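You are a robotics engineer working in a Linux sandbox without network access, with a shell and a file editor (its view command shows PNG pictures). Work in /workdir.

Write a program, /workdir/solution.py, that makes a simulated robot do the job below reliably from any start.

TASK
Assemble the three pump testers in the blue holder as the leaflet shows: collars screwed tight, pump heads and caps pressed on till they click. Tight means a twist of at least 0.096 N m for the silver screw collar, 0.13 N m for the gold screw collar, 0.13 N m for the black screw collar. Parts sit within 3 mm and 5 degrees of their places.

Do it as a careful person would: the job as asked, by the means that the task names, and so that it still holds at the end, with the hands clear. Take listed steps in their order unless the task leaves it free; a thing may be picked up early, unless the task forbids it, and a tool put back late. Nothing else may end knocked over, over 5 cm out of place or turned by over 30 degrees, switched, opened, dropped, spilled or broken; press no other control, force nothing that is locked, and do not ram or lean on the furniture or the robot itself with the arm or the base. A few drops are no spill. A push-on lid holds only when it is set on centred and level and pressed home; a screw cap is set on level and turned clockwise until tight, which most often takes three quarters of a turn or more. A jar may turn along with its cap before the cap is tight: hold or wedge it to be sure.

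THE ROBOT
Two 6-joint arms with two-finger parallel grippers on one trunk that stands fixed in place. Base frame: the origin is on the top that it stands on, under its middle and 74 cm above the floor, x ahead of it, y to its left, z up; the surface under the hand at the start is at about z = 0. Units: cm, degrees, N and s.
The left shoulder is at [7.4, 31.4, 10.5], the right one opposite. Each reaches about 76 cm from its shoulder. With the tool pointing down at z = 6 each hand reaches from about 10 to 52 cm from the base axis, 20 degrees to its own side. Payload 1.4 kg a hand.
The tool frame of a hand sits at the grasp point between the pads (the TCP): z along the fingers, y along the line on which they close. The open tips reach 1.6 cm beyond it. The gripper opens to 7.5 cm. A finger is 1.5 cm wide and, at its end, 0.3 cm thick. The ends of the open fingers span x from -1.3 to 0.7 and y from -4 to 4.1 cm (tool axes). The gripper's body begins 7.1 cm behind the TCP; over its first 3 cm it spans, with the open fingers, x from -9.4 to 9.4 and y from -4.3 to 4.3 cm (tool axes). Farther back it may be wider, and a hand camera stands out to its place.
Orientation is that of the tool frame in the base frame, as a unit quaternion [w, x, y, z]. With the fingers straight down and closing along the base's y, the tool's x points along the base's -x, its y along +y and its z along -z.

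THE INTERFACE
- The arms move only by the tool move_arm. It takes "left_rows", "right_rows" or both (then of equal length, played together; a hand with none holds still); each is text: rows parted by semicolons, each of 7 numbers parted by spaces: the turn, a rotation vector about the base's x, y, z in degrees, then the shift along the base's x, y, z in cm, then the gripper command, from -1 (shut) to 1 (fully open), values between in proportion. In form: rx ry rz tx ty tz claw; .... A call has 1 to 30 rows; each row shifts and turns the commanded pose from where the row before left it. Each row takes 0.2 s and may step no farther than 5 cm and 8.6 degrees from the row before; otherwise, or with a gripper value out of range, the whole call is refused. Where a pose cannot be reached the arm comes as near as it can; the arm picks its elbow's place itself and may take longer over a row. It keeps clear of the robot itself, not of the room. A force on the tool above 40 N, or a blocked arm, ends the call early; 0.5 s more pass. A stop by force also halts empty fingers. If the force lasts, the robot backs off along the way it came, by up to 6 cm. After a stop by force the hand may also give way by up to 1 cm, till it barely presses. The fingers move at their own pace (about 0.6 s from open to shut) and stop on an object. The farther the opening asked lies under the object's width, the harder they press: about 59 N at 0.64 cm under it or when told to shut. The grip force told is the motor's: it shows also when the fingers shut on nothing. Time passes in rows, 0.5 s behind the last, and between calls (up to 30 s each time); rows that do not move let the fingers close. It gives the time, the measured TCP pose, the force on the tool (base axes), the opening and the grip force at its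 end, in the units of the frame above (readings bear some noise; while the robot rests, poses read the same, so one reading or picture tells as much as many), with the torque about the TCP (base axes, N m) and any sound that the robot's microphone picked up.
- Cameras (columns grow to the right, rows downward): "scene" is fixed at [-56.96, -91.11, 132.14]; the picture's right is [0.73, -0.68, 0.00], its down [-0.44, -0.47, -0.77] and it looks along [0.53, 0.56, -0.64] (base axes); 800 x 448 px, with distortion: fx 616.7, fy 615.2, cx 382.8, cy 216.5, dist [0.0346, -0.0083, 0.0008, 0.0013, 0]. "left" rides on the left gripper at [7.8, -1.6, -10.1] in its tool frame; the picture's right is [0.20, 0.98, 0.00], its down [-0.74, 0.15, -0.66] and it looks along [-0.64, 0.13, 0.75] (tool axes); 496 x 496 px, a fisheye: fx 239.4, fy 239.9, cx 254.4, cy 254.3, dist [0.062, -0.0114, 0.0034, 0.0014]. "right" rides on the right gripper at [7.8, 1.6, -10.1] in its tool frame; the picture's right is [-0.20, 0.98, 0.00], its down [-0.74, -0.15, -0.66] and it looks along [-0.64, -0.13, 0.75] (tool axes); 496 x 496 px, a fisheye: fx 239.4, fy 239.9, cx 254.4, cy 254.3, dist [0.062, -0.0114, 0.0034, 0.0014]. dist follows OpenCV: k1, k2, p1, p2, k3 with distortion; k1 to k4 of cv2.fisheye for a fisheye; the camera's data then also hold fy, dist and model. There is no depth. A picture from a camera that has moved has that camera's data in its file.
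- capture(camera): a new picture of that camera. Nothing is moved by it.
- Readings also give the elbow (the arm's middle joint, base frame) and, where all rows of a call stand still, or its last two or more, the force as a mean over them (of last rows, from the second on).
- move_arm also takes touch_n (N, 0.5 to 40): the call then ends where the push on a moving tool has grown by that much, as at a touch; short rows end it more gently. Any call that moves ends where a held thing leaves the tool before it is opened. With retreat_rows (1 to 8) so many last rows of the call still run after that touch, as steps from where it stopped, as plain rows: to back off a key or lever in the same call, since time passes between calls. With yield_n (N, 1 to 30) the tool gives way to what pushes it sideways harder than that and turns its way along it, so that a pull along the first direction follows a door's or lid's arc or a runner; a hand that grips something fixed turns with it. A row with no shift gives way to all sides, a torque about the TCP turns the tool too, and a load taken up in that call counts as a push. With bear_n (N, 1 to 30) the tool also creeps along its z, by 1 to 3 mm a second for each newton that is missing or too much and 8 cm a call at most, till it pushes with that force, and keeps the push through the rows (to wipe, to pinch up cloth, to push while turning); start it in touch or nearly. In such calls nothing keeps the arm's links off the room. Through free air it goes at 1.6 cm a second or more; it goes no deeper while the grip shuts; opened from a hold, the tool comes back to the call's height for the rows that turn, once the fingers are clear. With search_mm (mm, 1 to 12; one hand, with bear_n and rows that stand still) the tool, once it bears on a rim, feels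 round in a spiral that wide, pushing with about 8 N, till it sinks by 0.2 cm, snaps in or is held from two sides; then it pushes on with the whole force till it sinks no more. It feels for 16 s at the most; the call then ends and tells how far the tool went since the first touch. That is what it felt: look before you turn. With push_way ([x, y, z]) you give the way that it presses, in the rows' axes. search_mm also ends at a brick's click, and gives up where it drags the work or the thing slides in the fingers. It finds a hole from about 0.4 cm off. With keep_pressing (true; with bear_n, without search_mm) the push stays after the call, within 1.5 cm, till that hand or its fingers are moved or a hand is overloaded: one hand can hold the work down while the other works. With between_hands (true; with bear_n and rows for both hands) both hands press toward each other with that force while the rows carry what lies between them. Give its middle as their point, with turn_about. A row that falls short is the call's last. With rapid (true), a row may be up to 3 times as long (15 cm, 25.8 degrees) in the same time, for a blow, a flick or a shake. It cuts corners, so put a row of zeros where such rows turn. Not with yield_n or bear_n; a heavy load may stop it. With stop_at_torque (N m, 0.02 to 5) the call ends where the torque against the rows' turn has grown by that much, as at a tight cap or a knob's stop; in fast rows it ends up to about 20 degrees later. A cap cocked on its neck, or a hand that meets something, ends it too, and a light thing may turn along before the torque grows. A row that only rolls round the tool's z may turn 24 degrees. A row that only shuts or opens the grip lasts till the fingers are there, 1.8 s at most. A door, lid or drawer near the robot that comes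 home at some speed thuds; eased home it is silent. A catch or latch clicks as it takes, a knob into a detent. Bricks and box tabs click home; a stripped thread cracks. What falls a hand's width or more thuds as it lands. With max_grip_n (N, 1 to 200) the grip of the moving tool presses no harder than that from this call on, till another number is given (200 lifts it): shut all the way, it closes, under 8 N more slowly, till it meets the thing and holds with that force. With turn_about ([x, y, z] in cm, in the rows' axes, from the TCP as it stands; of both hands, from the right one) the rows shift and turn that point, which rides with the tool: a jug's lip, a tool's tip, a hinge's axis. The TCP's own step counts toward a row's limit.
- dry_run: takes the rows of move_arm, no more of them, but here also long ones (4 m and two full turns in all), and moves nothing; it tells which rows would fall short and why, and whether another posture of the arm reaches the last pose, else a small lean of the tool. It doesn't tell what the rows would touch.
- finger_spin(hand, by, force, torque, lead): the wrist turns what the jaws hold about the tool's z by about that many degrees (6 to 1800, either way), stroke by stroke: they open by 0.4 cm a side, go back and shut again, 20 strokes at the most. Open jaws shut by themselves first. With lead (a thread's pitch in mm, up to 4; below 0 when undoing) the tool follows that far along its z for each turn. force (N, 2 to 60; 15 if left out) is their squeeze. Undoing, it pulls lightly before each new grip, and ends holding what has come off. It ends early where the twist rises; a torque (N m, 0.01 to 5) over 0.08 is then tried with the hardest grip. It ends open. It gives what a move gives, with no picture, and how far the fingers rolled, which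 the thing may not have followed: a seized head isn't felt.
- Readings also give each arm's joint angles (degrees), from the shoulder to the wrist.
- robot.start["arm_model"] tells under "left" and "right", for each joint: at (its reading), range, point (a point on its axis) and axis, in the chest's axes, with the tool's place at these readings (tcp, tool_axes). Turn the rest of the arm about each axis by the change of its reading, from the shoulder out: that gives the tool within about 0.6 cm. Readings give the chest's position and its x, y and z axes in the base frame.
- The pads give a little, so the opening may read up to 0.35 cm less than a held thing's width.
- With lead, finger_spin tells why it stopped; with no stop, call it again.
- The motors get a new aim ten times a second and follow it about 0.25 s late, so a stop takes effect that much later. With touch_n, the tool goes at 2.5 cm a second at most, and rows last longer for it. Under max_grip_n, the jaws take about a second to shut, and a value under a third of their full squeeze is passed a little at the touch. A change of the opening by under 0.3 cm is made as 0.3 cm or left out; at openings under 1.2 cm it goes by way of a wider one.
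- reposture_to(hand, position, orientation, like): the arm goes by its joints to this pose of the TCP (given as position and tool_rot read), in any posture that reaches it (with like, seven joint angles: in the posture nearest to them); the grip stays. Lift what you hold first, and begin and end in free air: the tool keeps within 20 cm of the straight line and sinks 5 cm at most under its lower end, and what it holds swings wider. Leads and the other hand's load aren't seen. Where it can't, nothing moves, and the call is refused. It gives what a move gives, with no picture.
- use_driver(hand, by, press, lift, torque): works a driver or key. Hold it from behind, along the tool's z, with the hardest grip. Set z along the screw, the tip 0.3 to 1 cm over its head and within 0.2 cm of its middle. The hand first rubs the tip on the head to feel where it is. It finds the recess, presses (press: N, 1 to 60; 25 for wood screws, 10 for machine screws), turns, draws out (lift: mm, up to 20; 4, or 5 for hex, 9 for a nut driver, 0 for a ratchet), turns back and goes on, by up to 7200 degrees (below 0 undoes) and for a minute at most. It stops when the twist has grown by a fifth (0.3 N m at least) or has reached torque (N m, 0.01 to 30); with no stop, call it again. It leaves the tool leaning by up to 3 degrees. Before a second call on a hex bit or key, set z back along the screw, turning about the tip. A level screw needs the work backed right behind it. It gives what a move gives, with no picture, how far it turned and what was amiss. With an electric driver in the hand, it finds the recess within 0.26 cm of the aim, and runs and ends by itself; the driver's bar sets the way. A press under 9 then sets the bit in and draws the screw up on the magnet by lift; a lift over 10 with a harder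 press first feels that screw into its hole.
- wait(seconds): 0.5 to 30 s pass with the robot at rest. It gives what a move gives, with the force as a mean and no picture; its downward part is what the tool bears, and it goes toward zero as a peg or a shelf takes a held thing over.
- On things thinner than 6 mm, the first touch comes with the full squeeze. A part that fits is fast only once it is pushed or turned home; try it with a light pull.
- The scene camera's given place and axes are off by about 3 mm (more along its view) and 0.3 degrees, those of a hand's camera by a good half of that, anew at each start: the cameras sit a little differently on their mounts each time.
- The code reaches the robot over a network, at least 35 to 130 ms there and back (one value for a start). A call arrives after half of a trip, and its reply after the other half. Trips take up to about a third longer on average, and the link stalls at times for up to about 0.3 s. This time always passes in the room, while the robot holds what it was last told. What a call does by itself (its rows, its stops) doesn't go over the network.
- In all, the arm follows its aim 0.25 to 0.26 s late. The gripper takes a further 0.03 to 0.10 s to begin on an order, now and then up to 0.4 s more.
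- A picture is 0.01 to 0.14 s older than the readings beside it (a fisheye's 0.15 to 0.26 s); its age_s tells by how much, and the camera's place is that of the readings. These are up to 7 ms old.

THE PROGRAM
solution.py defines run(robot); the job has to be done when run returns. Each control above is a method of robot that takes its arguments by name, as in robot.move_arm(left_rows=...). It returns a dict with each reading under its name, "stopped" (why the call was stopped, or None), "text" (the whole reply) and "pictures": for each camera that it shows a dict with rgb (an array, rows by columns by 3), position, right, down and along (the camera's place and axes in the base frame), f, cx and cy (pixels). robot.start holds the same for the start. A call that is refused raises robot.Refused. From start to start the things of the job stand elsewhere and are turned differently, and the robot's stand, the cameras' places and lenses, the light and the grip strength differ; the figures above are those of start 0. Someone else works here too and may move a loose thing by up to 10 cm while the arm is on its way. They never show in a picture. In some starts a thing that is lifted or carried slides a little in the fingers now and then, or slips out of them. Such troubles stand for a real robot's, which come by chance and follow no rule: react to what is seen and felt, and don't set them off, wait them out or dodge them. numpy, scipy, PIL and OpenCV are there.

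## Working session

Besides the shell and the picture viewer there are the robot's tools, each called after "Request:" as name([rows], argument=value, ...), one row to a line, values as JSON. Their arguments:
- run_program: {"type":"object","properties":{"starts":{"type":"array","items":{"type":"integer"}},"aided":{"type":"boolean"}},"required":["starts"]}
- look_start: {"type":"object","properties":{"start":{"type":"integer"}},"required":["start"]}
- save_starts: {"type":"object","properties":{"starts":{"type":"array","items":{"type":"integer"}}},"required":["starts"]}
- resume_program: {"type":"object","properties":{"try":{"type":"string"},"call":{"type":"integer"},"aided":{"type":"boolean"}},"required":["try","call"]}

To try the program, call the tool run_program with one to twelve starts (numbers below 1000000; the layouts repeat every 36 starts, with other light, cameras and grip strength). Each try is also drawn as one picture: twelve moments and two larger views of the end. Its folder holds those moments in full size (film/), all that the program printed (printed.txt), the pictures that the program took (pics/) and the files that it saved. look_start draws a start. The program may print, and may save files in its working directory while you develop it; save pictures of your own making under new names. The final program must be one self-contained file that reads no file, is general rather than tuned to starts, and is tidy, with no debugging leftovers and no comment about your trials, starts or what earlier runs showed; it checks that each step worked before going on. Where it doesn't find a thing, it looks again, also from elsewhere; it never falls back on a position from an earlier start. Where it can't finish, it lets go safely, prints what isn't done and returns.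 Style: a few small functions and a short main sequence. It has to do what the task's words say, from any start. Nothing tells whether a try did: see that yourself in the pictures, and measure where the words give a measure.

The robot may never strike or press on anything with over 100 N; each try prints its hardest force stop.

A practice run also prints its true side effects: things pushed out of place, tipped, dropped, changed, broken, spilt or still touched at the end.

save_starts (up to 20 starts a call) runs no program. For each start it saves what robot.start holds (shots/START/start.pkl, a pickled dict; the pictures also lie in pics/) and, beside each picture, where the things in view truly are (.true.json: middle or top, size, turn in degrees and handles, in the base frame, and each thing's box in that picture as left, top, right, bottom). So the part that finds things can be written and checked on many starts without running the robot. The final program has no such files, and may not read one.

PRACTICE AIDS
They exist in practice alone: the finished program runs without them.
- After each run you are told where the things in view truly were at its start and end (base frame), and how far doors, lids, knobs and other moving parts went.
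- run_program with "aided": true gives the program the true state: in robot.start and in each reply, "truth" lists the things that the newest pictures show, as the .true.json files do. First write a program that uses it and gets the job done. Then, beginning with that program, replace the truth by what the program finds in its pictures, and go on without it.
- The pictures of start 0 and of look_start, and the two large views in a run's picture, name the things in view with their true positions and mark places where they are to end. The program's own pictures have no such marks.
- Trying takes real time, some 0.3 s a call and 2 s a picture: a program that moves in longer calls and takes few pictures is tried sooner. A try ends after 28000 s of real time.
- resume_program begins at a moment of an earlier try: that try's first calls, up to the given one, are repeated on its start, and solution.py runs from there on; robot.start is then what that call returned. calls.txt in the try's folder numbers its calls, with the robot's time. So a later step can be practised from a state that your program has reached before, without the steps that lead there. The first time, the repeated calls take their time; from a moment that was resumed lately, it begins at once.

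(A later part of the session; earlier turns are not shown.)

```bash
cd /workdir; cat src/c_cell.py src/d_parts.py
```

```text
# ---------------------------------------------------------------- the work station

@dataclass(frozen=True)
class Tester:
    """Sizes of the parts of one tester, and where its pocket and its pump are."""
    bottle: str
    colour: str
    pump: str
    pocket_y: float
    rack_y: float
    width: float
    height: float
    pump_length: float
    neck: float
    collar: float
    head: float
    twist: float


TESTERS = (Tester("serum", "silver", "short", 8.5, 25, 3.0, 8.2, 9.9, 1.8, 2.45, 1.5, 0.096),
           Tester("foundation", "gold", "medium", 0.0, 37, 3.5, 9.2, 10.9, 2.1, 2.75, 1.65, 0.13),
           Tester("cleanser", "black", "long", -8.5, 31, 4.2, 10.6, 12.3, 2.4, 3.05, 1.8, 0.13))

# The holder's frame lies on the table under its middle pocket; the pump rack is bolted beside it.
HOLDER_TOP, POCKET_FLOOR, RACK_X, RACK_TOP = 3.2, 0.6, 6.4, 10.7
HOLDER_FACE = (-4.83, 3.61, -13.02, 13.02)
HOLDER_MARKS = np.vstack([outline(rectangle(*HOLDER_FACE, HOLDER_TOP), (14, 40, 14, 40))] + [
    outline(rectangle(-s, s, t.pocket_y - s, t.pocket_y + s, HOLDER_TOP), [7] * 4, -1)
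    for t in TESTERS for s in [t.width / 2 + 0.04]])
HOLDER_CORNERS = grid(HOLDER_FACE[:2], HOLDER_FACE[2:], (POCKET_FLOOR, HOLDER_TOP))
LEAN = turn(1, 30 * DEG)
LEAFLET = [Solid(vec(7.6, 0, 13.2), vec(0.3, 21, 15.3), 0, LEAN), box((0, -21, 0), (19.3, 21, 0.4)),
           box((9, -13, 0), (17, 13, 14))]
STATION = [box((-4.87, -13, 0), (3.66, 13, HOLDER_TOP)), box((-4.87, -15.3, 0), (3.66, 15.3, 0.3)),
           box((-3.6, -14.9, 0), (2.4, 14.9, 0.8)), box((4.3, 21.4, 9.5), (8.5, 40.6, RACK_TOP)),
           box((4.4, 21.9, 0), (8.4, 22.8, 10)), box((4.4, 39.2, 0), (8.4, 40.1, 10)),
           box((4.1, 19.7, 0), (8.6, 42.3, 0.3)), box((5.6, 20, 0), (7.2, 42, 0.8)),
           Solid(vec(21.1, 23, 13.2), vec(0.3, 21, 15.3), 0, LEAN.T), box((9.3, 2, 0), (28.6, 44, 0.25))]
STATION += [Solid(vec(16.2, y, 10), vec(1.8, 0.3, 10.6), 0, turn(1, 0.26)) for y in (10.4, 35.6)]
IRONING_BOARD = [box((-10, 60.5, 0), (28, 120, 14.5)), box((-4, 76, 0), (30, 88, 29))]
TABLE_PATCHES = (21, 0, 99), (2, 0, 15), (2, 70, 25), (2, -70, 25)  # near edge, middle and half width


class Cell:
    """What the robot knows: its arms, the holder's pose, the leaflet and the parts."""

    def __init__(self, robot):
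        self.robot = robot
        self.arms = [Arm(robot, name) for name in SIDE]
        self.holder, self.leaflet, self.parts, self.views = None, None, [], []
        self.tried = []  # rows (part's name, arm, tool's place, tool's axes) of the holds used so far
        self.unknown_height = 11  # how high things whose place is not known may stand on the table

    def frame(self, holder=None):
        x, y, yaw = self.holder if holder is None else holder
        return vec(x, y, 0), turn(2, yaw)

    def furniture(self, arm=None):
        """What stands fixed, but for the arm's own column; a leaflet not found yet counts wherever it may be."""
        solids = ROBOT_SOLIDS + [solid.moved(*self.frame()) for solid in STATION + IRONING_BOARD]
        solids += [post(*other.shoulder[:2], 5, 0.5 if other is arm else 14) for other in self.arms]
        leaflets = [self.leaflet] if self.leaflet is not None else [vec(34.5, self.holder[1] - y, 0) for y in (20, 29)]
        return solids + [solid.moved(*self.frame(leaflet)) for leaflet in leaflets for solid in LEAFLET]

    def solids(self, arm, without=()):
        """All that an arm has to keep clear of; the other arm counts as parked."""
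        other = self.arms[arm is self.arms[0]]
        centres, radii = arm_balls(other.shoulder, parked(other.side)[None], vec(-1, 0, -6, 11)[None])
        balls = [post(*c[:2], r, c[2] + r, c[2] - r) for c, r in zip(centres[0, ::2], radii[::2])]
        unknown = [box((x, y - w, 0), (70, y + w, self.unknown_height)) for x, y, w in TABLE_PATCHES if self.unknown_height]
        return self.furniture(arm) + unknown + self.part_solids([arm.part, *without]) + balls

    def part_solids(self, without=()):
        return [solid for part in self.parts if part.p is not None and part not in without for solid in part.solids()]

    def go(self, arm, p, R):
        """Parks the other arm and takes this one to a pose."""
        self.park(self.arms[arm is self.arms[0]])
        arm.travel(p, R, self.solids(arm))

    def park(self, arm):
        if not arm.is_parked:
            arm.travel(*forward(arm.shoulder, parked(arm.side)), self.solids(arm))


def top_view(view, image, xs, ys, z):
    """An image as seen from above on the level plane z; rows go with x and columns with y."""
    return sample(image, view.project(np.stack(np.broadcast_arrays(xs[:, None], ys, z), -1)))


def find_holder(cell):
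    """Leans the arms back, which lifts them off the table, and looks round for the holder's blue top."""
    xs, ys = np.arange(10, 50, 0.25), np.arange(-55, 55, 0.25)
    blue = np.zeros((len(xs), len(ys)), np.float32)
    for arm in cell.arms:
        arm.swing(arm.aim - vec(0, 28, 0, 0, 0, 0) * DEG)
    for bearing in (-40, -10, 20):
        for arm in cell.arms:
            arm.swing(vec(bearing * arm.side, -42, 120, 55, 90, 0) * DEG)
            view = arm.look()
            blue = np.maximum(blue, top_view(view, np.float32(blueness(view.rgb) > 0.08), xs, ys, 2.6))
        cover = cv2.blur(blue, (104, 36))
        i, j = np.unravel_index(cv2.GaussianBlur(cover, (0, 0), 3).argmax(), cover.shape)
        if cover[i, j] > 0.6:
            cell.holder = vec(xs[i] + 0.6, ys[j], 0)
            break
    for arm in cell.arms:
        arm.swing(parked(arm.side))
    if cell.holder is None:
        raise Hopeless("the blue holder is not to be seen")


def in_camera(marks, R, t):
    return (marks - np.array([t, np.zeros(3), np.zeros(3)])) @ R


def nudged(view, x):
    return view.R @ exp(x[:3]), view.t + x[3:]


def fit_blue_patch(cell, view, sigma):
    """Nudges a view's pose till the holder's outline covers the blue patch in the picture."""
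    p, R = cell.frame()
    _, labels, stats, middles = cv2.connectedComponentsWithStats(np.uint8(cv2.blur(blueness(view.rgb), (3, 3)) > 0.1))
    if len(stats) < 2:
        return np.zeros(6)
    best = 1 + np.argmax(stats[1:, 4] / (1 + (norm(middles[1:] - view.project(p + 3 * UP)) / 50) ** 2))
    border = max(cv2.findContours(np.uint8(labels == best), cv2.RETR_EXTERNAL, cv2.CHAIN_APPROX_NONE)[0], key=len)
    rays = view.rays(border[::4, 0])

    def outside(x):
        Rc, t = nudged(view, x)
        corners = unit((HOLDER_CORNERS @ R.T + p - t) @ Rc)
        hull = corners[cv2.convexHull(np.float32(corners[:, :2] / corners[:, 2:]), returnPoints=False)[:, 0]]
        sides = unit(np.cross(hull, np.roll(hull, 1, 0)))
        return 120 * (rays @ (sides.T * np.sign(sides @ corners.mean(0)))).min(1)

    x = np.zeros(6)
    for robust in (20, 5, 1):
        x = solve(outside, x, sigma, np.zeros(6), robust, 5)[0]
    return x


def fit_holder(cell, view, sigma, x=np.zeros(6), reaches=(4, 2.5, 2.5)):
    """Nudges a view's pose onto the edges of the holder's top; gives the nudge and the edge points that fit."""
    p, R = cell.frame()
    marks = HOLDER_MARKS @ R.T + np.array([p, np.zeros(3), np.zeros(3)])
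    marks = marks[visible(view, marks[:, 0], cell.part_solids())]
    if len(marks) < 30:
        return x, []
    for reach in reaches:
        at, normal = edge_normals(view, in_camera(marks, *nudged(view, x)))
        colours = profiles(view.rgb, at, normal, reach)
        top = np.median(colours[:, -8:], 1)
        change = norm(colours - top[:, None])
        offset, strength = steepest((change[:, :-6] - change[:, 6:])[:, 5:-5], reach)
        good = (strength > 4) & (blueness(top) > 0.08)
        edges = np.c_[(marks[:, 0] - p) @ R, at + offset[:, None] * normal, normal][good]
        x = solve(lambda x: edge_misses(view, *nudged(view, x), edges, (p, R)) / 0.4,
                  x, sigma, np.zeros(6), reach / 2.5, 3)[0]
    return x, edges[np.abs(edge_misses(view, *nudged(view, x), edges, (p, R))) < 0.6]


def edge_misses(view, Rc, t, edges, frame):
    """Pixels by which points of a thing miss their edges; rows of `edges` are (point, pixel, normal)."""
    seen = view.lens((edges[:, :3] @ frame[1].T + frame[0] - t) @ Rc)
    return ((seen - edges[:, 3:5]) * edges[:, 5:]).sum(1)


def behind(solids, eye, points):
    """Which points are hidden from an eye by solids."""
    line = points[None] if eye is None else eye + np.linspace(0.1, 0.97, 40)[:, None, None] * (points - eye)
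    hidden = np.zeros(len(points), bool)
    for solid in solids:
        hidden |= (solid.distance(line) < 0.15).any(0)
    return hidden


def past_hand(arm, width, X):
    """Which points (in the frame of the arm's camera) are in the picture and not behind the hand."""
    t, M = arm.camera_mount()
    balls = hand_balls(arm.side, width)[len(BOOM):]
    centres = (balls[:, :3] - t) @ M
    apart = np.arccos(np.clip(unit(X) @ unit(centres).T, -1, 1)) - np.arcsin(balls[:, 3] / norm(centres))
    framed = (unit(X)[..., 2] > 0.45) & (np.abs(unit(X)[..., :2]).max(-1) < 0.815)
    return framed & ((apart > 0.015) | (norm(X)[..., None] < norm(centres) - balls[:, 3])).all(-1)


def visible(view, points, hiding):
    return past_hand(view.arm, view.width, (points - view.t) @ view.R) & ~behind(hiding, view.t, points)


def matching_rays(views):
    """Rows (i, j, ray in view i, ray in view j) for the features that pairs of views share."""
    features, rows = [], [np.zeros((0, 8))]
    for view in views:
        grey = cv2.cvtColor(np.uint8(view.rgb), cv2.COLOR_RGB2GRAY)
        points, looks = cv2.SIFT_create(600, contrastThreshold=0.02).detectAndCompute(grey, None)
        rays = view.rays(np.array([point.pt for point in points]) - 0.25)
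        clear = past_hand(view.arm, view.width, 60 * rays)
        features.append((rays[clear], unit(looks[clear])))
    for i, j in combinations(range(len(views)), 2):
        unlike = 1 - features[i][1] @ features[j][1].T
        best, second = np.partition(unlike, 1, 1)[:, :2].T
        a, b = features[i][0], features[j][0][unlike.argmin(1)]
        u, v = a @ views[i].R.T, b @ views[j].R.T
        good = (best < 0.56 * second) & (np.abs(skew(u, v, views[i].t - views[j].t)) < 1.5 * DEG) & ((u * v).sum(1) > 0.7)
        if good.sum() >= 4:
            rows.append(np.c_[np.tile([i, j], (len(a), 1)), a, b][good][:40])
    return np.vstack(rows)


def skew(u, v, baseline):
    """The angle by which rays from two eyes miss each other."""
    a, b = np.cross(unit(baseline), u), np.cross(unit(baseline), v)
    return (a * v).sum(1) / np.sqrt((a * a + b * b).sum(1) + 1e-9)


def calibrate(cell, matches=np.zeros((0, 8))):
    """Fits both arms' calibrations and the holder's pose to its edges and to matching features."""
    motors = np.array([view.motors for view in cell.views])
    i, j = matches[:, :2].T.astype(int)

    def cameras(x):
        Rc, t = np.zeros((len(motors), 3, 3)), np.zeros((len(motors), 3))
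        for arm, calibration in zip(cell.arms, x[3:].reshape(2, -1)):
            own = np.array([view.arm is arm for view in cell.views])
            Rc[own], t[own] = arm.camera(motors[own], calibration)
        return Rc, t

    def misses(x):
        Rc, t = cameras(x)
        u, v = (np.einsum("nij,nj->ni", Rc[k], ray) for k, ray in ((i, matches[:, 2:5]), (j, matches[:, 5:])))
        return np.concatenate([skew(u, v, t[i] - t[j]) / (0.3 * DEG)] + [
            edge_misses(view, Rc[k], t[k], view.edges[::3], cell.frame(x[:3])) / 1.2
            for k, view in enumerate(cell.views) if len(view.edges)])

    x = np.r_[cell.holder, cell.arms[0].calibration, cell.arms[1].calibration]
    sigma = np.r_[2, 2, 0.3 * DEG, CALIBRATION_SIGMA, CALIBRATION_SIGMA]
    for robust in (30, 4, 1):
        x = solve(misses, x, sigma, np.r_[x[:2], 0, CALIBRATION_MEAN, CALIBRATION_MEAN], robust, 2)[0]
    cell.holder = x[:3]
    for arm, calibration in zip(cell.arms, x[3:].reshape(2, -1)):
        arm.calibration = calibration
    for view, Rc, t in zip(cell.views, *cameras(x)):
        view.R, view.t = Rc, t


def sight_holder(cell, view):
    """Finds the holder's edges in a picture taken from a pose that may be well off."""
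    sigma = np.repeat([3 * DEG, 1.2], 3)
    fits = [fit_holder(cell, view, sigma, x, (8, 5, 3, 2.5, 2.5))[1] for x in (np.zeros(6), fit_blue_patch(cell, view, sigma))]
    edges = max(fits, key=len)
    view.edges = edges if len(edges) >= 120 else []
    return len(view.edges) > 0


def viewpoints(cell, arm, margin, useful):
    """Free tool poses at random for which `useful` holds, with the poses of the camera there."""
    r, bearing, z, yaw, tilt = RANDOM.uniform((14, -1.75, 13, -1.7, -0.1), (60, 1.75, 36, 1.7, 1.2), (40000, 5)).T
    p = np.c_[r * np.cos(bearing), r * np.sin(bearing), z] + arm.shoulder * vec(1, 1, 0)
    R = attitude(bearing + yaw, tilt)
    t, M = arm.camera_mount()
    poses = p, R, R @ M, p + R @ t
    kept = np.flatnonzero(arm.slack(inverse(arm.shoulder, p, R)) > 3 * DEG)
    kept = kept[useful(poses[2][kept], poses[3][kept])][:1200]
    kept = kept[arm.room(p[kept], R[kept], arm.hand(), cell.solids(arm)) > margin]
    return [values[kept] for values in poses]


def calibrate_arm(cell, arm, wanted=6):
    """Looks at the holder from postures as unlike each other as can be."""
    centre, axes = cell.frame()
    corners = HOLDER_CORNERS[1::2] @ axes.T + centre

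    def shows_holder(Rc, t):
        rays = unit((corners - t[:, None]) @ Rc)
        return ((rays[..., 2] > 0.58) & (rays[..., 1] < -0.13)).all(1) & (t[:, 2] > 0.5 * norm(t - centre))

    p, R, _, t = viewpoints(cell, arm, 3.4, shows_holder)
    distance = norm(t - centre)
    q = inverse(arm.shoulder, p, R) * vec(1, 1, 1, 1, 1, 0.6)
    novelty, seen = np.full(len(q), 1.5), 0
    for _ in range(2 * wanted if len(q) else 0):
        i = np.argmax(novelty - 0.03 * distance)
        novelty = np.minimum(novelty, norm(q - q[i]))
        cell.go(arm, p[i], R[i])
        cell.views.append(arm.look())
        if sight_holder(cell, cell.views[-1]):
            seen += 1
            calibrate(cell)
        if seen == wanted:
            break
    if seen < 3:
        raise Trouble(f"the {arm.name} camera cannot make out the holder")


def table_points(cell, arm):
    """Points all over the arm's half of the table."""
    points = grid(np.arange(2, 52, 3.0), cell.holder[1] + np.arange(-57, 56, 3.0), [1.0])
    return points[points[:, 1] * arm.side > -4]


def sight(arm, Rc, t, points):
    """How well points show (0 to 1) from poses of an arm's camera, if only its hand is in the way."""
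    X = (points - t[:, None]) @ Rc
    rays = unit(X)
    clear = (rays[..., 1] < -0.12) & (rays[..., 2] > 0.52) & (np.abs(rays[..., :2]).max(-1) < 0.8)
    return clear * np.clip((t[:, None, 2] / norm(X) - 0.35) * 3, 0, 1) * np.clip((62 - norm(X)) / 25, 0, 1)


def survey(cell, arm, points, views):
    """Adds to the views till they show the points well from two sides, as far as the arm can."""
    fixed = cell.furniture() + cell.part_solids()
    points = points[~behind(fixed, None, points)]
    p, R, Rc, t = viewpoints(cell, arm, 2.6, lambda Rc, t: sight(arm, Rc, t, points[::9]).sum(1) > 0.5)
    quality = sight(arm, Rc, t, points)
    for _ in range(8 if len(p) else 0):
        need = np.full(len(points), 2.2)
        for view in views:
            need -= sight(view.arm, view.R[None], view.t[None], points)[0] * ~behind(fixed, view.t, points)
        apart = np.min([norm(t - view.t) for view in views], 0, initial=10) / 10
        gain = np.minimum(quality, np.maximum(need, 0)) @ np.maximum(need, 0) * apart
        i = np.argmax(gain)
        if gain[i] < 0.015 * len(points):
            break
        quality[i] = 0
        cell.go(arm, p[i], R[i])
        views.append(arm.look())


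# ---------------------------------------------------------------- the parts

KINDS = ("bottle", "pump", "collar", "head", "cap")
NECK_HEIGHT, FLANGE = 1.5, 0.15


def circle(radius, z):
    """Points round a level circle, with its directions there."""
    R = turn(2, np.linspace(0, 2 * np.pi, int(8 * radius) + 8, endpoint=False))
    return np.stack([radius * R[..., 0] + z * UP, R[..., 1]], 1)


@dataclass(eq=False)
class Part:
    """A part with its pose: z runs up its axis from its seat, x points to its label or nozzle."""
    kind: str
    tester: Tester
    p: np.ndarray = None
    R: np.ndarray = None
    sureness: float = 0.0  # how sure it is which way the labels or the open end face
    last_seen: np.ndarray = None
    fell: bool = False
    engaged: bool = False  # it is on its thread or half pressed on, and must not be lifted
    turned: float = 0.0  # how far it has been screwed on
    done: bool = False

    def __str__(self):
        return f"{self.tester.bottle} {self.kind}"

    def sections(self):
        """Rows (radius, bottom, top) up the axis; a bottle's first is square."""
        t = self.tester
        return {"bottle": [(t.width / 2, 0, t.height - NECK_HEIGHT), (t.neck / 2, t.height - NECK_HEIGHT, t.height)],
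                "pump": [(0.15, 2.7 - t.pump_length, -2), (0.5, -2, 0), (t.neck / 2 - 0.05, 0, FLANGE),
                         (0.57, FLANGE, 1.5), (0.25, 1.5, 2.7)],
                "collar": [(t.collar / 2 + 0.15, 0, 0.5), (t.collar / 2, 0.5, 1.8)],
                "head": [(t.head / 2, 0, 1.6)],
                "cap": [(t.collar / 2 + 0.22, 0, 5)]}[self.kind]

    def rings(self):
        """Rows (radius, height) of the circles that show on it besides its sections' rims."""
        t, r = self.tester, self.sections()[0][0]
        return {"bottle": [(t.neck / 2 - 0.33, t.height)], "collar": [(0.66, 1.8)],
                "cap": [(r, 0.95), (r - 0.27, 5)]}.get(self.kind, [])

    @property
    def middle(self):
        return self.p + self.R[:, 2] * (self.sections()[0][1] + self.sections()[-1][2]) / 2

    @property
    def on_table(self):
        return self.middle[2] < (self.tester.height / 2 + 0.3 if self.kind == "bottle" else 3)

    def covers(self, points, margin):
        """Which points (in its own frame) lie within it, or less than a margin outside."""
        inside = np.zeros(points.shape[:-1], bool)
        for k, (r, foot, top) in enumerate(self.sections()):
            out = np.abs(points[..., :2]).max(-1) if (self.kind, k) == ("bottle", 0) else norm(points[..., :2])
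            inside |= (out < r + margin) & (points[..., 2] > foot - margin) & (points[..., 2] < top + margin)
        return inside

    def marks(self, eye):
        """Points on the edges that it shows to an eye, and the directions of these edges."""
        eye = (eye - self.p) @ self.R
        rows = [circle(r, z) for r, z in self.rings()]
        for k, (r, foot, top) in enumerate(self.sections()):
            heights = np.linspace(foot, top, int(2 * (top - foot)) + 3)[1:-1]
            if (self.kind, k) == ("bottle", 0):
                rows += [outline(rectangle(-r, r, -r, r, z), [6] * 4)[:, :2] for z in (foot, top)]
                sides = grid((0.05 - r, r - 0.05), (0.05 - r, r - 0.05))
            else:
                rows += [circle(r, foot), circle(r, top)]
                a = np.arctan2(eye[1], eye[0]) + vec(-1, 1) * np.arccos(min(r / norm(eye[:2]), 1))
                sides = r * np.c_[np.cos(a), np.sin(a)]
            rows.append([((*side, z), UP) for side in sides for z in heights])
        points, ways = np.vstack(rows).transpose(1, 0, 2)
        rays = points + np.geomspace(0.1, 9, 14)[:, None, None] * unit(eye - points)
        shown = ~self.covers(rays, -0.02).any(0)
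        return points[shown] @ self.R.T + self.p, ways[shown] @ self.R.T

    def patches(self, eye):
        """Its paints, each with points that show this paint to an eye."""
        t, r = self.tester, self.sections()[0][0]
        rings = {"bottle": [(t.bottle, 0.6 * r, 1), (t.bottle, 0.4 * r, t.height - 1.2)],
                 "pump": [(t.colour, 0.3, 0.8), ("silver", 0.3, -1)],
                 "collar": [(t.colour, 0.65 * r, 0.6), (t.colour, 0.8 * r, 1.6)],
                 "head": [(t.colour, 0.45 * r, 0.6), (t.colour, 0.45 * r, 1.4)],
                 "cap": [(t.colour, r, 0.45), ("silver", 0.6 * r, 2.7)]}[self.kind]
        for paint, radius, z in rings:
            ring = circle(radius, 0)[:, 0] @ self.R.T
            facing = ring[np.argsort(ring @ (self.p - eye))[:7]] if radius == r else ring
            yield paint, self.p + self.R[:, 2] * z + facing

    def stances(self, upset):
        """The ways in which it may rest on the table: as it was laid out, or after a fall."""
        lying = list(turn(2, np.arange(0, 360, 20) * DEG) @ turn(1, np.pi / 2))
        standing = list(turn(2, np.arange(0, 90, 15) * DEG)) if self.kind == "bottle" else [np.eye(3)]
        if not upset:
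            return lying if self.kind == "cap" else standing
        return lying + {"bottle": standing, "pump": []}.get(self.kind, standing + [turn(0, np.pi)])

    def resting(self, spot, R):
        """A copy that rests with its middle over a spot on the table."""
        sections = np.array(self.sections())
        foot, top = sections[0, 1], sections[-1, 2]
        height = (top - foot) / 2 if abs(R[2, 2]) > 0.5 else sections[:, 0].max()
        return Part(self.kind, self.tester, vec(*spot[:2], height) - R[:, 2] * (foot + top) / 2, R)

    def go(self, other):
        self.p, self.R = other.p, other.R

    def lost(self, why, fell=False):
        """Forgets its pose; gives the trouble to raise."""
        self.last_seen, self.fell, self.p = self.middle, fell, None
        self.sureness, self.engaged, self.turned, self.done = 0.0, False, 0.0, False
        return Trouble(f"the {self} {why}")

    def placed(self, p, R):
        """A copy, taken from one frame into another."""
        return Part(self.kind, self.tester, p + R @ self.p, R @ self.R)

    def moved(self, motion):
        """A copy, shifted and turned about its middle."""
        R = exp(motion[3:])
        return Part(self.kind, self.tester, self.middle + motion[:3] + R @ (self.p - self.middle), R @ self.R)

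    def solids(self):
        solids = [post(0, 0, r, top, foot) for r, foot, top in self.sections()]
        if self.kind == "bottle":
            solids[0] = Solid(solids[0].centre, solids[0].half + solids[0].radius * vec(1, 1, 0))
        return [solid.moved(self.p, self.R) for solid in solids]

    def balls(self):
        """Balls (x, y, z, radius) that cover it."""
        wide = 1.3 if self.kind == "bottle" else 1
        return np.array([(*self.p + self.R[:, 2] * z, r * wide) for r, foot, top in self.sections()
                         for z in np.linspace(foot + 0.6 * r, top - 0.3 * r, int((top - foot) / 1.2) + 1)])

    def grasps(self):
        """Rows (height, width, twist) of the places where fingers can hold it; the first serves for seating it."""
        t, wide = self.tester, 2 * self.sections()[0][0]
        return {"bottle": [(t.height - 3.2, wide, 0), (t.height - 0.8, t.neck, 0)], "pump": [(1.35, 1.14, 0)],
                "collar": [(1.55, t.collar, 0)], "head": [(1.1, wide, 0)],
                "cap": [(3.6, wide, 0), (2, wide, 0), (2.5, 5, np.pi / 2)]}[self.kind]

    def seated(self, cell):
        """A copy at its place in the finished tester."""
        t = self.tester
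        mouth = POCKET_FLOOR + t.height
        z = {"bottle": POCKET_FLOOR, "pump": mouth, "collar": mouth - 1.3, "head": mouth + 1.8, "cap": mouth - 0.9}[self.kind]
        p, R = cell.frame()
        return Part(self.kind, t, p + R @ vec(0, t.pocket_y, z), R)

    def gates(self):
        """Rows (height above its seat, free drop below, play) of the edges on which it may catch on its way down."""
        return {"bottle": [(HOLDER_TOP - POCKET_FLOOR, 1.6, 0.22)], "pump": [(self.tester.pump_length - 2.7, 2, 0.5), (2, 2, 0.25)],
                "collar": [(2.7, 1.1, 0.45), (1.4, 0.8, 0.26)], "head": [(0.8, 0.7, 0.26)],
                "cap": [(4.3, 1.2, 0.45), (1.4, 1.2, 0.26)]}[self.kind]

    def ledge(self):
        """How far aside of its seat it is sure to land on what stands there, and at what height above the seat."""
        return {"bottle": (0.7, HOLDER_TOP - POCKET_FLOOR), "collar": (self.tester.collar / 2 - 0.05, 3.93),
                "head": (0.5, 0.8), "cap": (self.tester.collar / 2 - 0.1, 4.3)}[self.kind]

    @property
    def rise(self):
        """How far above this place it is clear of what holds it."""
        seated = {"bottle": 5, "pump": self.tester.pump_length - 1.2, "collar": 5.3, "head": 2.4, "cap": 5.8}[self.kind]
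        return 4 if self.on_table and self.kind != "bottle" else seated

    def racked(self, cell):
        """A copy of a pump at its place in the rack."""
        p, R = cell.frame()
        return Part(self.kind, self.tester, p + R @ vec(RACK_X, self.tester.rack_y, RACK_TOP), R)
```

```bash
cd /workdir; cat src/e_sight.py src/f_plan.py
```

```text
# ---------------------------------------------------------------- seeing the parts

# Shades (see below) of the bottles, of the metal and plastic parts and of the holder, less those of the wood.
PAINTS = {"serum": (-0.8, -1.05, -1.6), "foundation": (-0.2, 0.5, -0.15), "cleanser": (-0.3, -1.4, 0.8),
          "silver": (-0.15, -0.7, -0.17), "gold": (-0.45, 1.5, 0.63), "black": (-1.2, -0.75, -0.22),
          "wood": (-0.1, 0, 0), "blue": (-0.7, -2.9, -0.2)}
PAINT_SPREAD = vec(0.4, 0.4, 0.22)
MOTIONS = np.eye(6)


def shades(rgb):
    """Brightness, redness over blueness, and greenness, on a logarithmic scale."""
    return np.log(rgb + 8) @ np.float32([[1, 9, -7], [1, 0, 14], [1, -9, -7]]) / 3


def edge_field(view):
    """How sharply an edge stands out at each pixel, as a vector at twice the edge's angle."""
    if view.field is None:
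        image = cv2.GaussianBlur(shades(view.rgb) * np.float32([1, 0.4, 0.3]), (0, 0), 0.7)
        gx, gy = (cv2.Scharr(image, cv2.CV_32F, *order) / 32 for order in ((1, 0), (0, 1)))
        energy = cv2.GaussianBlur((gx * gx + gy * gy).sum(2), (0, 0), 2.5) + 0.025 ** 2
        view.field = np.dstack([(gy * gy - gx * gx).sum(2), -2 * (gx * gy).sum(2)]) / energy[..., None]
    return view.field


def wood_shade(view):
    if view.wood is None:
        seen = shades(view.rgb[10:300:5, ::5]).reshape(-1, 3)
        wooden = seen[(seen[:, 1] > 0.9) & (seen[:, 0] > 3.8)]
        view.wood = np.median(wooden, 0) if len(wooden) > 60 else vec(4.9, 1.3, 0.2)
    return view.wood


def edge_fit(part, view, motions, hiding=()):
    """How well the part's edges agree with a picture after each small motion (shift, turn)."""
    points, ways = part.marks(view.t)
    shown = visible(view, points, hiding)
    if shown.sum() < 8:
        return np.zeros(len(motions))
    points, ways = points[shown], ways[shown]
    way = unit(view.project(points + 0.01 * ways) - view.project(points))
    doubled = np.c_[way[:, 0] ** 2 - way[:, 1] ** 2, 2 * way[:, 0] * way[:, 1]]
    moved = (points - part.middle) @ exp(motions[:, 3:]).transpose(0, 2, 1) + part.middle + motions[:, None, :3]
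    fits = np.tanh(0.6 * (sample(edge_field(view), view.project(moved)) * doubled).sum(-1))
    return fits.sum(1) / max(len(points), len(shown) / 2)


def fit(part, view, ranges, steps, hiding=()):
    """The part moved, by up to the given motions either way, to where it fits a picture best; and how well."""
    ranges = np.array(ranges)
    for _ in range(3):
        motions = grid(*[np.linspace(-1, 1, n) for n in steps]) @ ranges
        scores = edge_fit(part, view, motions, hiding)
        part = part.moved(motions[scores.argmax()])
        ranges, steps = ranges * 1.5 / (np.array(steps)[:, None] - 1), [5] * len(steps)
    return part, scores.max()


def paint_shares(view, paint, points):
    """For each point, the chance that what shows there has the paint."""
    seen = shades(sample(view.rgb, view.project(points))) - wood_shade(view)
    likeness = 1 / (1 + norm((seen[:, None] - np.float32(list(PAINTS.values()))) / PAINT_SPREAD) ** 2) ** 2
    return likeness[:, list(PAINTS).index(paint)] / likeness.sum(1)


def paint_fit(part, view):
    """How well a picture shows the part's own colours at its place, and wood beside it (0 to 1)."""
    own = np.prod([paint_shares(view, *patch).mean() ** 0.5 for patch in part.patches(view.t)])
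    ring = circle(part.sections()[0][0] + 1.2, 0)[:, 0] + part.middle * vec(1, 1, 0)
    return own * (0.65 + 0.35 * paint_shares(view, "wood", ring[np.argsort(norm(ring - view.t))[:len(ring) // 2]]).mean())


def label_evidence(bottle, view, hiding):
    """How much a picture speaks for the labels, with their red strips, being on the bottle's x faces."""
    r, evidence = bottle.tester.width / 2, 0.0
    strips = grid(bottle.tester.height - 4.6 + vec(-0.4, 0, 0.4, 1.3), np.linspace(0.7 - r, r - 0.7, 7), [r])[:, ::-1]
    for k, R in enumerate(bottle.R @ turn(2, np.arange(4) * np.pi / 2)):
        points = strips @ R.T + bottle.p
        facing = unit(view.t - points[10]) @ R[:, 0]
        if facing > 0.2 and visible(view, points, hiding).mean() > 0.8:
            red, green, _ = np.log(sample(view.rgb, view.project(points)) + 8).T
            redness = np.median((red - green).reshape(4, 7), 1)
            evidence += (-1) ** k * facing * np.clip((redness[:3].max() - redness[3] - 0.2) / 0.15, -1, 2)
    return evidence


def band_evidence(cap, view, hiding):
    """How much a picture speaks for the band round the cap's open end being where its pose has it."""
    ring = circle(cap.sections()[0][0], 0)[:, 0] @ cap.R.T
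    facing = ring[np.argsort(ring @ (cap.p - view.t))[:7]]
    points = cap.p + facing + vec(0.55, 1.5, 3.5, 4.45)[:, None, None] * cap.R[:, 2]
    if visible(view, points.reshape(-1, 3), hiding).mean() < 0.9:
        return 0.0
    steps = np.minimum(norm(np.diff(shades(sample(view.rgb, view.project(points))), axis=0)), 0.8).mean(1)
    return 8 * (steps[0] - steps[2]) * norm(np.cross(unit(view.t - cap.middle), cap.R[:, 2])) ** 4


def orient(cell, part, views):
    """Settles which faces of a bottle bear the labels, or which end of a cap is open."""
    test = {"bottle": label_evidence, "cap": band_evidence}.get(part.kind)
    hiding, evidence = cell.furniture() + cell.part_solids([part]), min(part.sureness, 1.5)
    for view in best_views(views, part.middle, hiding, 8) if test else ():
        seen, score = fit(part, view, 0.6 * MOTIONS[:2], (9, 9), hiding)
        evidence += test(seen, view, hiding) * np.clip(3 * score, 0, 1) * 25 / norm(view.t - part.p)
    if evidence < 0:
        part.go(part.moved(np.r_[0, 0, 0, part.R[:, 2] * np.pi / 2 if part.kind == "bottle" else part.R[:, 0] * np.pi]))
    part.sureness = abs(evidence)


def oddness(views, xs, ys):
    """A map of how unlike bare wood the table looks in all pictures that show it."""
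    points = np.stack(np.broadcast_arrays(xs[:, None], ys, 0.9), -1)
    total, weight = np.zeros((2, len(xs), len(ys)))
    for view in views:
        seen = shades(sample(cv2.GaussianBlur(view.rgb, (0, 0), 0.8), view.project(points)))
        wooden = np.float32(norm((seen - wood_shade(view)) / vec(0.55, 0.6, 0.3)) < 1)[..., None]
        around = cv2.blur(seen * wooden, (31, 31)) / (cv2.blur(wooden, (31, 31))[..., None] + 1e-6)
        quality = sight(view.arm, view.R[None], view.t[None], points.reshape(-1, 3)).reshape(total.shape)
        total += quality * np.log(cv2.blur(np.minimum(norm(seen - around), 0.6), (3, 3)) + 0.02)
        weight += quality
    return np.float32(np.exp(total / (weight + 1e-9)) * (weight > 0.05))


def table_map(cell, views):
    xs, ys = np.arange(2, 56, 0.25), cell.holder[1] + np.arange(-58, 57, 0.25)
    return oddness(views, xs, ys), grid(xs, ys, [0.3]).reshape(len(xs), len(ys), 3)


def find_leaflet(cell):
    """Fits the leaflet's foot to where the bare wood ends."""
    odd, points = table_map(cell, cell.views)
    poses = grid(np.arange(2, 20, 0.4), np.arange(-30, -17, 0.5), np.arange(-10, 10, 1) * DEG) + cell.holder
    width = np.arange(-20.8, 21, 1.3)

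    def level(xs, ys):
        at = grid(xs, ys, [0]) @ turn(2, -poses[:, 2]) + poses[:, None] * vec(1, 1, 0)
        return np.minimum(sample(odd, 4 * (at - points[0, 0])[..., 1::-1]), 0.3).mean(1)

    cell.leaflet = poses[np.argmax(2 * level((-0.7, 1), width) - level([-2.3], width) - 0.15 * level((0, 2), (-22.5, 22.5)))]


def odd_spots(cell, views, known):
    """Places on the table where something lies that is none of the known solids."""
    odd, points = table_map(cell, views)
    taken = np.min([solid.distance(points) for solid in known], 0) < 0.9
    odd[taken] = 0.05
    blobs = cv2.GaussianBlur(odd, (0, 0), 2) + cv2.GaussianBlur(odd, (0, 0), 5) - 1.5 * cv2.GaussianBlur(odd, (0, 0), 11)
    peaks = (blobs == maximum_filter(blobs, 15)) & (blobs > 0.1) & ~taken
    return points[peaks][np.argsort(-blobs[peaks])][:45]


def painted_spots(cell, part, views, known):
    """The places on the table at which the pictures agree best on the part's paint."""
    xs, ys = np.arange(2, 56, 0.5), cell.holder[1] + np.arange(-58, 57, 0.5)
    paint, height = (part.tester.bottle, 2.5) if part.kind == "bottle" else (part.tester.colour, 0.9)
    points = grid(xs, ys, [height])
    total, weight = np.zeros((2, len(points)))
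    for view in views:
        quality = sight(view.arm, view.R[None], view.t[None], points)[0]
        total += quality * paint_shares(view, paint, points)
        weight += quality
    free = np.min([solid.distance(points) for solid in known], 0) > 0.7
    share = cv2.GaussianBlur((free * total / (weight + 0.3)).reshape(len(xs), -1), (0, 0), height)
    peaks = np.flatnonzero((share == maximum_filter(share, 7)) & (share > 0.15))
    return points[peaks[np.argsort(-share.flat[peaks])[:4]]]


def best_views(views, point, hiding, count=5):
    worth = [sight(view.arm, view.R[None], view.t[None], point[None])[0, 0] / norm(view.t - point) for view in views]
    ranked = (views[i] for i in np.argsort(worth)[::-1] if worth[i] > 0)
    return list(islice((view for view in ranked if not behind(hiding, view.t, point[None])[0]), count))


def weigh(part, views, reach):
    """The part shifted to where it fits several pictures best, each with some slack; and how well."""
    offsets = np.arange(-reach, reach + 0.01, 0.25)
    motions = grid(offsets, offsets) @ MOTIONS[:2]
    slack = 0.25 * norm(motions[:, None] - motions) ** 2
    fits = np.array([edge_fit(part, view, motions) - slack for view in views])
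    weights = [1 / norm(view.t - part.p) for view in views]
    scores = np.average(fits.max(2), 0, weights)
    best = scores.argmax()
    paints = [paint_fit(part.moved(motions[i]), view) for i, view in zip(fits[:, best].argmax(1), views)]
    return part.moved(motions[best]), (scores[best] + 0.45 * np.average(paints, 0, weights)) * (1 - 0.3 / len(views))


def recognise(part, spot, views, stances):
    """The best pose for a part near a spot on the table, and its score."""
    guesses = [part.resting(spot, R) for R in stances]
    if np.mean([paint_shares(view, *list(guesses[0].patches(view.t))[1]) for view in views]) < 0.12:
        return None, 0.0
    best = max((weigh(guess, views[:3], 1.5) for guess in guesses), key=lambda found: found[1])[0]
    turns = (-10, -5, 0, 5, 10) if part.kind == "bottle" or abs(best.R[2, 2]) < 0.5 else (0,)
    return max((weigh(best.moved(MOTIONS[5] * a * DEG), views, 1) for a in turns), key=lambda found: found[1])


def find_parts(cell, parts, views, upset=False):
    """Gives poses to those parts that the pictures show on the table."""
    known, found, places = cell.furniture() + cell.part_solids(parts), [], []
    hints = [(spot, parts) for spot in odd_spots(cell, views, known)]
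    hints += [(spot, [part]) for part in parts for spot in painted_spots(cell, part, views, known)]
    for spot, likely in hints:
        near = best_views(views, vec(*spot[:2], 1.3), known)
        found += [(*recognise(part, spot, near, part.stances(upset)), part) for part in likely if near]
    found = [(guess, score, part) for guess, score, part in found
             if score > 0.25 and min(solid.distance(guess.middle * vec(1, 1, 0.1)) for solid in known) > 0.6]
    for guess, score, part in sorted(found, key=lambda entry: -entry[1]):
        place = next((place for place in places if norm(guess.middle - next(iter(place.values()))[0].middle) < 3), None)
        if place is None:
            places.append(place := {})
        place.setdefault(part, (guess, score))
    scores = np.array([[place.get(part, (None, 0))[1] for place in places] for part in parts])
    for i, j in zip(*linear_sum_assignment(scores, maximize=True)):
        if scores[i, j] > 0.36:
            parts[i].go(places[j][parts[i]][0])
            orient(cell, parts[i], views)


# ---------------------------------------------------------------- planning grasps

SPINS = np.arange(0, 360, 7.5) * DEG
PITCHES = np.arange(-125, 126, 5) * DEG
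BEST_PITCH = {"bottle": 15, "pump": 30, "collar": 15, "head": 15, "cap": 55}
SNAP_FORCE = {"head": 33, "cap": 24}  # about the most that it takes to press them home
PLAY = 1.2  # how much wider than a part the fingers open


@dataclass
class Move:
    """One carry: the arm, its hold on the part where it lies, and the part's next place."""
    arm: Arm
    grasp: tuple
    pitch: float
    spin: float
    goal: Part
    score: float


def tool_pose(part, grasp, spin, pitch):
    """The tool's pose when it holds a part."""
    R = part.R @ attitude(spin, pitch) @ turn(2, grasp[2])
    return part.p + part.R[:, 2] * grasp[0] - R @ GRIP, R


def hold_room(cell, arm, part, p, R, width, rise, more=()):
    """How safe tool poses on a part are (0 to 1), from its place up to a height above it."""
    rises = 0, rise / 2, rise
    stack = [other for other in cell.parts if other.tester is part.tester and (
        other.kind == part.kind or other.p is not None and norm((other.p - part.p)[:2]) < 1)]
    hand, solids = hand_balls(arm.side, width + PLAY), cell.solids(arm, stack) + list(more)
    hand = hand[hand[:, 3] > 0.46] if part.kind == "pump" else hand
    slack = np.min([arm.slack(inverse(arm.shoulder, p + UP * z, R)) for z in (-0.5, *rises)], 0)
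    score = np.minimum(0.3 + slack / (9 * DEG), 1) * (slack > 0)
    for z in rises:
        left = score > 0
        score[left] = np.minimum(score[left], (arm.room(p[left] + UP * z, R[left], hand, solids) + 0.25) / 1.65)
    if part.kind in SNAP_FORCE and not part.on_table and (left := score > 0).any():
        score[left] *= arm.strength(inverse(arm.shoulder, p[left], R[left]), SNAP_FORCE[part.kind], hand)
    return np.maximum(score, 0)


def novelty(cell, arm, part, p, R):
    """A factor that counts against tool poses like those in which the part has given trouble."""
    factor = np.ones(len(p))
    for name, other, p0, R0 in cell.tried:
        if name == str(part) and other is arm:
            factor *= 1 - 0.4 * np.exp(-(norm(log(R @ R0.T)) / (20 * DEG)) ** 2) * (norm(p - p0) < 3)
    return factor


def hold_scores(cell, part, more=()):
    """How good each hold (arm, grasp, spin, pitch) on a part is, for taking it from its place or setting it there."""
    spin, pitch = grid(SPINS, PITCHES).T
    best = BEST_PITCH[part.kind] * DEG
    scores = np.zeros((2, len(part.grasps()), len(spin)))
    for (a, arm), (g, grasp) in product(enumerate(cell.arms), enumerate(part.grasps())):
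        p, R = tool_pose(part, grasp, spin, pitch)
        fits = (np.abs(R[:, 2, 1]) < 0.3) & (R[:, 2, 2] < 0.05) & (part.on_table or g == 0)
        fits &= np.cos(4 * spin) > 0.999 if (part.kind, g) == ("bottle", 0) else True
        fits &= np.abs(np.sin(pitch)) > 0.999 if grasp[2] else True
        fits &= np.abs(pitch - 20 * DEG) < 16 * DEG if part.kind == "collar" and not part.on_table else True
        if part.on_table:
            liking = (0.7 - 0.3 * R[:, 2, 2]) * (1 - np.abs(R[:, 2, 1])) * (1 - 0.15 * g)
        else:
            liking = np.maximum(1 - 0.7 * np.abs(pitch - best), 0.6 - 0.4 * np.abs(pitch + best))
        if fits.any():
            room = hold_room(cell, arm, part, p[fits], R[fits], grasp[1], part.rise, more)
            scores[a, g, fits] = room * np.maximum(liking[fits], 0) * novelty(cell, arm, part, p[fits], R[fits])
    return scores.reshape(2, -1, len(SPINS), len(PITCHES))


def best_move(cell, here, there, goal):
    """The move with the best hold that suits two places. A standing round part may arrive spun any way."""
    apart = np.subtract.outer(SPINS, SPINS)[..., None]
    alike = np.cos(2 * apart) > 0.999 if goal.kind == "bottle" else np.ones(apart.shape)
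    here, there = here[:, :, :, None], there[:, :, None]
    both = (0.8 * np.minimum(here, there) + 0.2 * here * there) * alike
    arm, grasp, spin, _, pitch = np.unravel_index(both.argmax(), both.shape)
    return Move(cell.arms[arm], goal.grasps()[grasp], PITCHES[pitch], SPINS[spin], goal, both.max())


def free_spots(cell, part, count=45):
    """Copies of a part that rest on the bare table, well away from all else."""
    spots = RANDOM.uniform((16, cell.holder[1] - 45, 1), (40, cell.holder[1] + 45, 1), (60 * count, 3))
    room = np.min([solid.distance(spots) for solid in cell.furniture() + cell.part_solids([part])], 0)
    nearest = max([np.eye(3), turn(1, np.pi / 2), turn(1, np.pi)], key=lambda R: -abs(R[2, 2] - part.R[2, 2]))
    stances = [nearest, nearest, np.eye(3)] + [turn(1, np.pi / 2)] * int(part.R[2, 2] < -0.5)
    spots = spots[np.argsort(-np.minimum(room, 7.5), kind="stable")][:count]
    return [part.resting(spot, turn(2, RANDOM.uniform(0, 2 * np.pi)) @ stances[k % len(stances)])
            for k, spot in enumerate(spots)]


def direct_move(cell, part):
    seat = part.seated(cell)
    return best_move(cell, hold_scores(cell, part), hold_scores(cell, seat), seat)


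def relay_move(cell, part, more=()):
    """The best move to a spot on the table from which the part is easier to seat."""
    seat, moves = part.seated(cell), []
    here, there = hold_scores(cell, part), hold_scores(cell, seat)
    for spot in free_spots(cell, part):
        at = hold_scores(cell, spot, more)
        moves.append(best_move(cell, here, at, spot))
        onward = best_move(cell, at, there, seat).score + 0.05 * at.max()
        moves[-1].score = 0.5 * min(moves[-1].score, onward) + 0.1 * moves[-1].score * onward
    return max(moves, key=lambda move: move.score)


def choose(cell, parts):
    """Of the parts of one step, the one that is best taken next, and its move."""
    options = [(part, direct_move(cell, part)) for part in parts]
    if max(move.score for _, move in options) < 0.42:
        options += [(part, relay_move(cell, part)) for part in parts if part.kind != "pump"]
    part, move = max(options, key=lambda option: option[1].score)
    if move.score <= 0:
        raise Trouble(f"no way to take hold of the {part}")
    return part, move


def hemmed_in(cell):
    """A small part that is better moved out of its corner before the testers stand in the way, and that move."""
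    testers = [solid for part in cell.parts for solid in part.seated(cell).solids()]
    for part in cell.parts:
        if part.kind != "bottle" and part.p is not None and part.on_table:
            later = hold_scores(cell, part, testers).max()
            if later < 0.4 and hold_scores(cell, part).max() > later + 0.12:
                return part, relay_move(cell, part, testers)
    return None


def placing(cell, arm, goal):
    """The best way for the arm to bring the part that it holds to a goal: its score, and the goal spun to suit."""
    spun = goal.R @ turn(2, (0, np.pi) if goal.kind == "bottle" else SPINS)
    R = spun @ arm.held.R.T
    p = goal.p - R @ arm.held.p
    way = np.nan_to_num(norm(inverse(arm.shoulder, p, R) - arm.joints()))
    scores = hold_room(cell, arm, goal, p, R, arm.width, goal.rise) * (1 - 0.04 * way) * (1 - np.abs(R[:, 2, 1]))
    scores *= novelty(cell, arm, goal, p, R)
    return scores.max(), Part(goal.kind, goal.tester, goal.p, spun[scores.argmax()])
```

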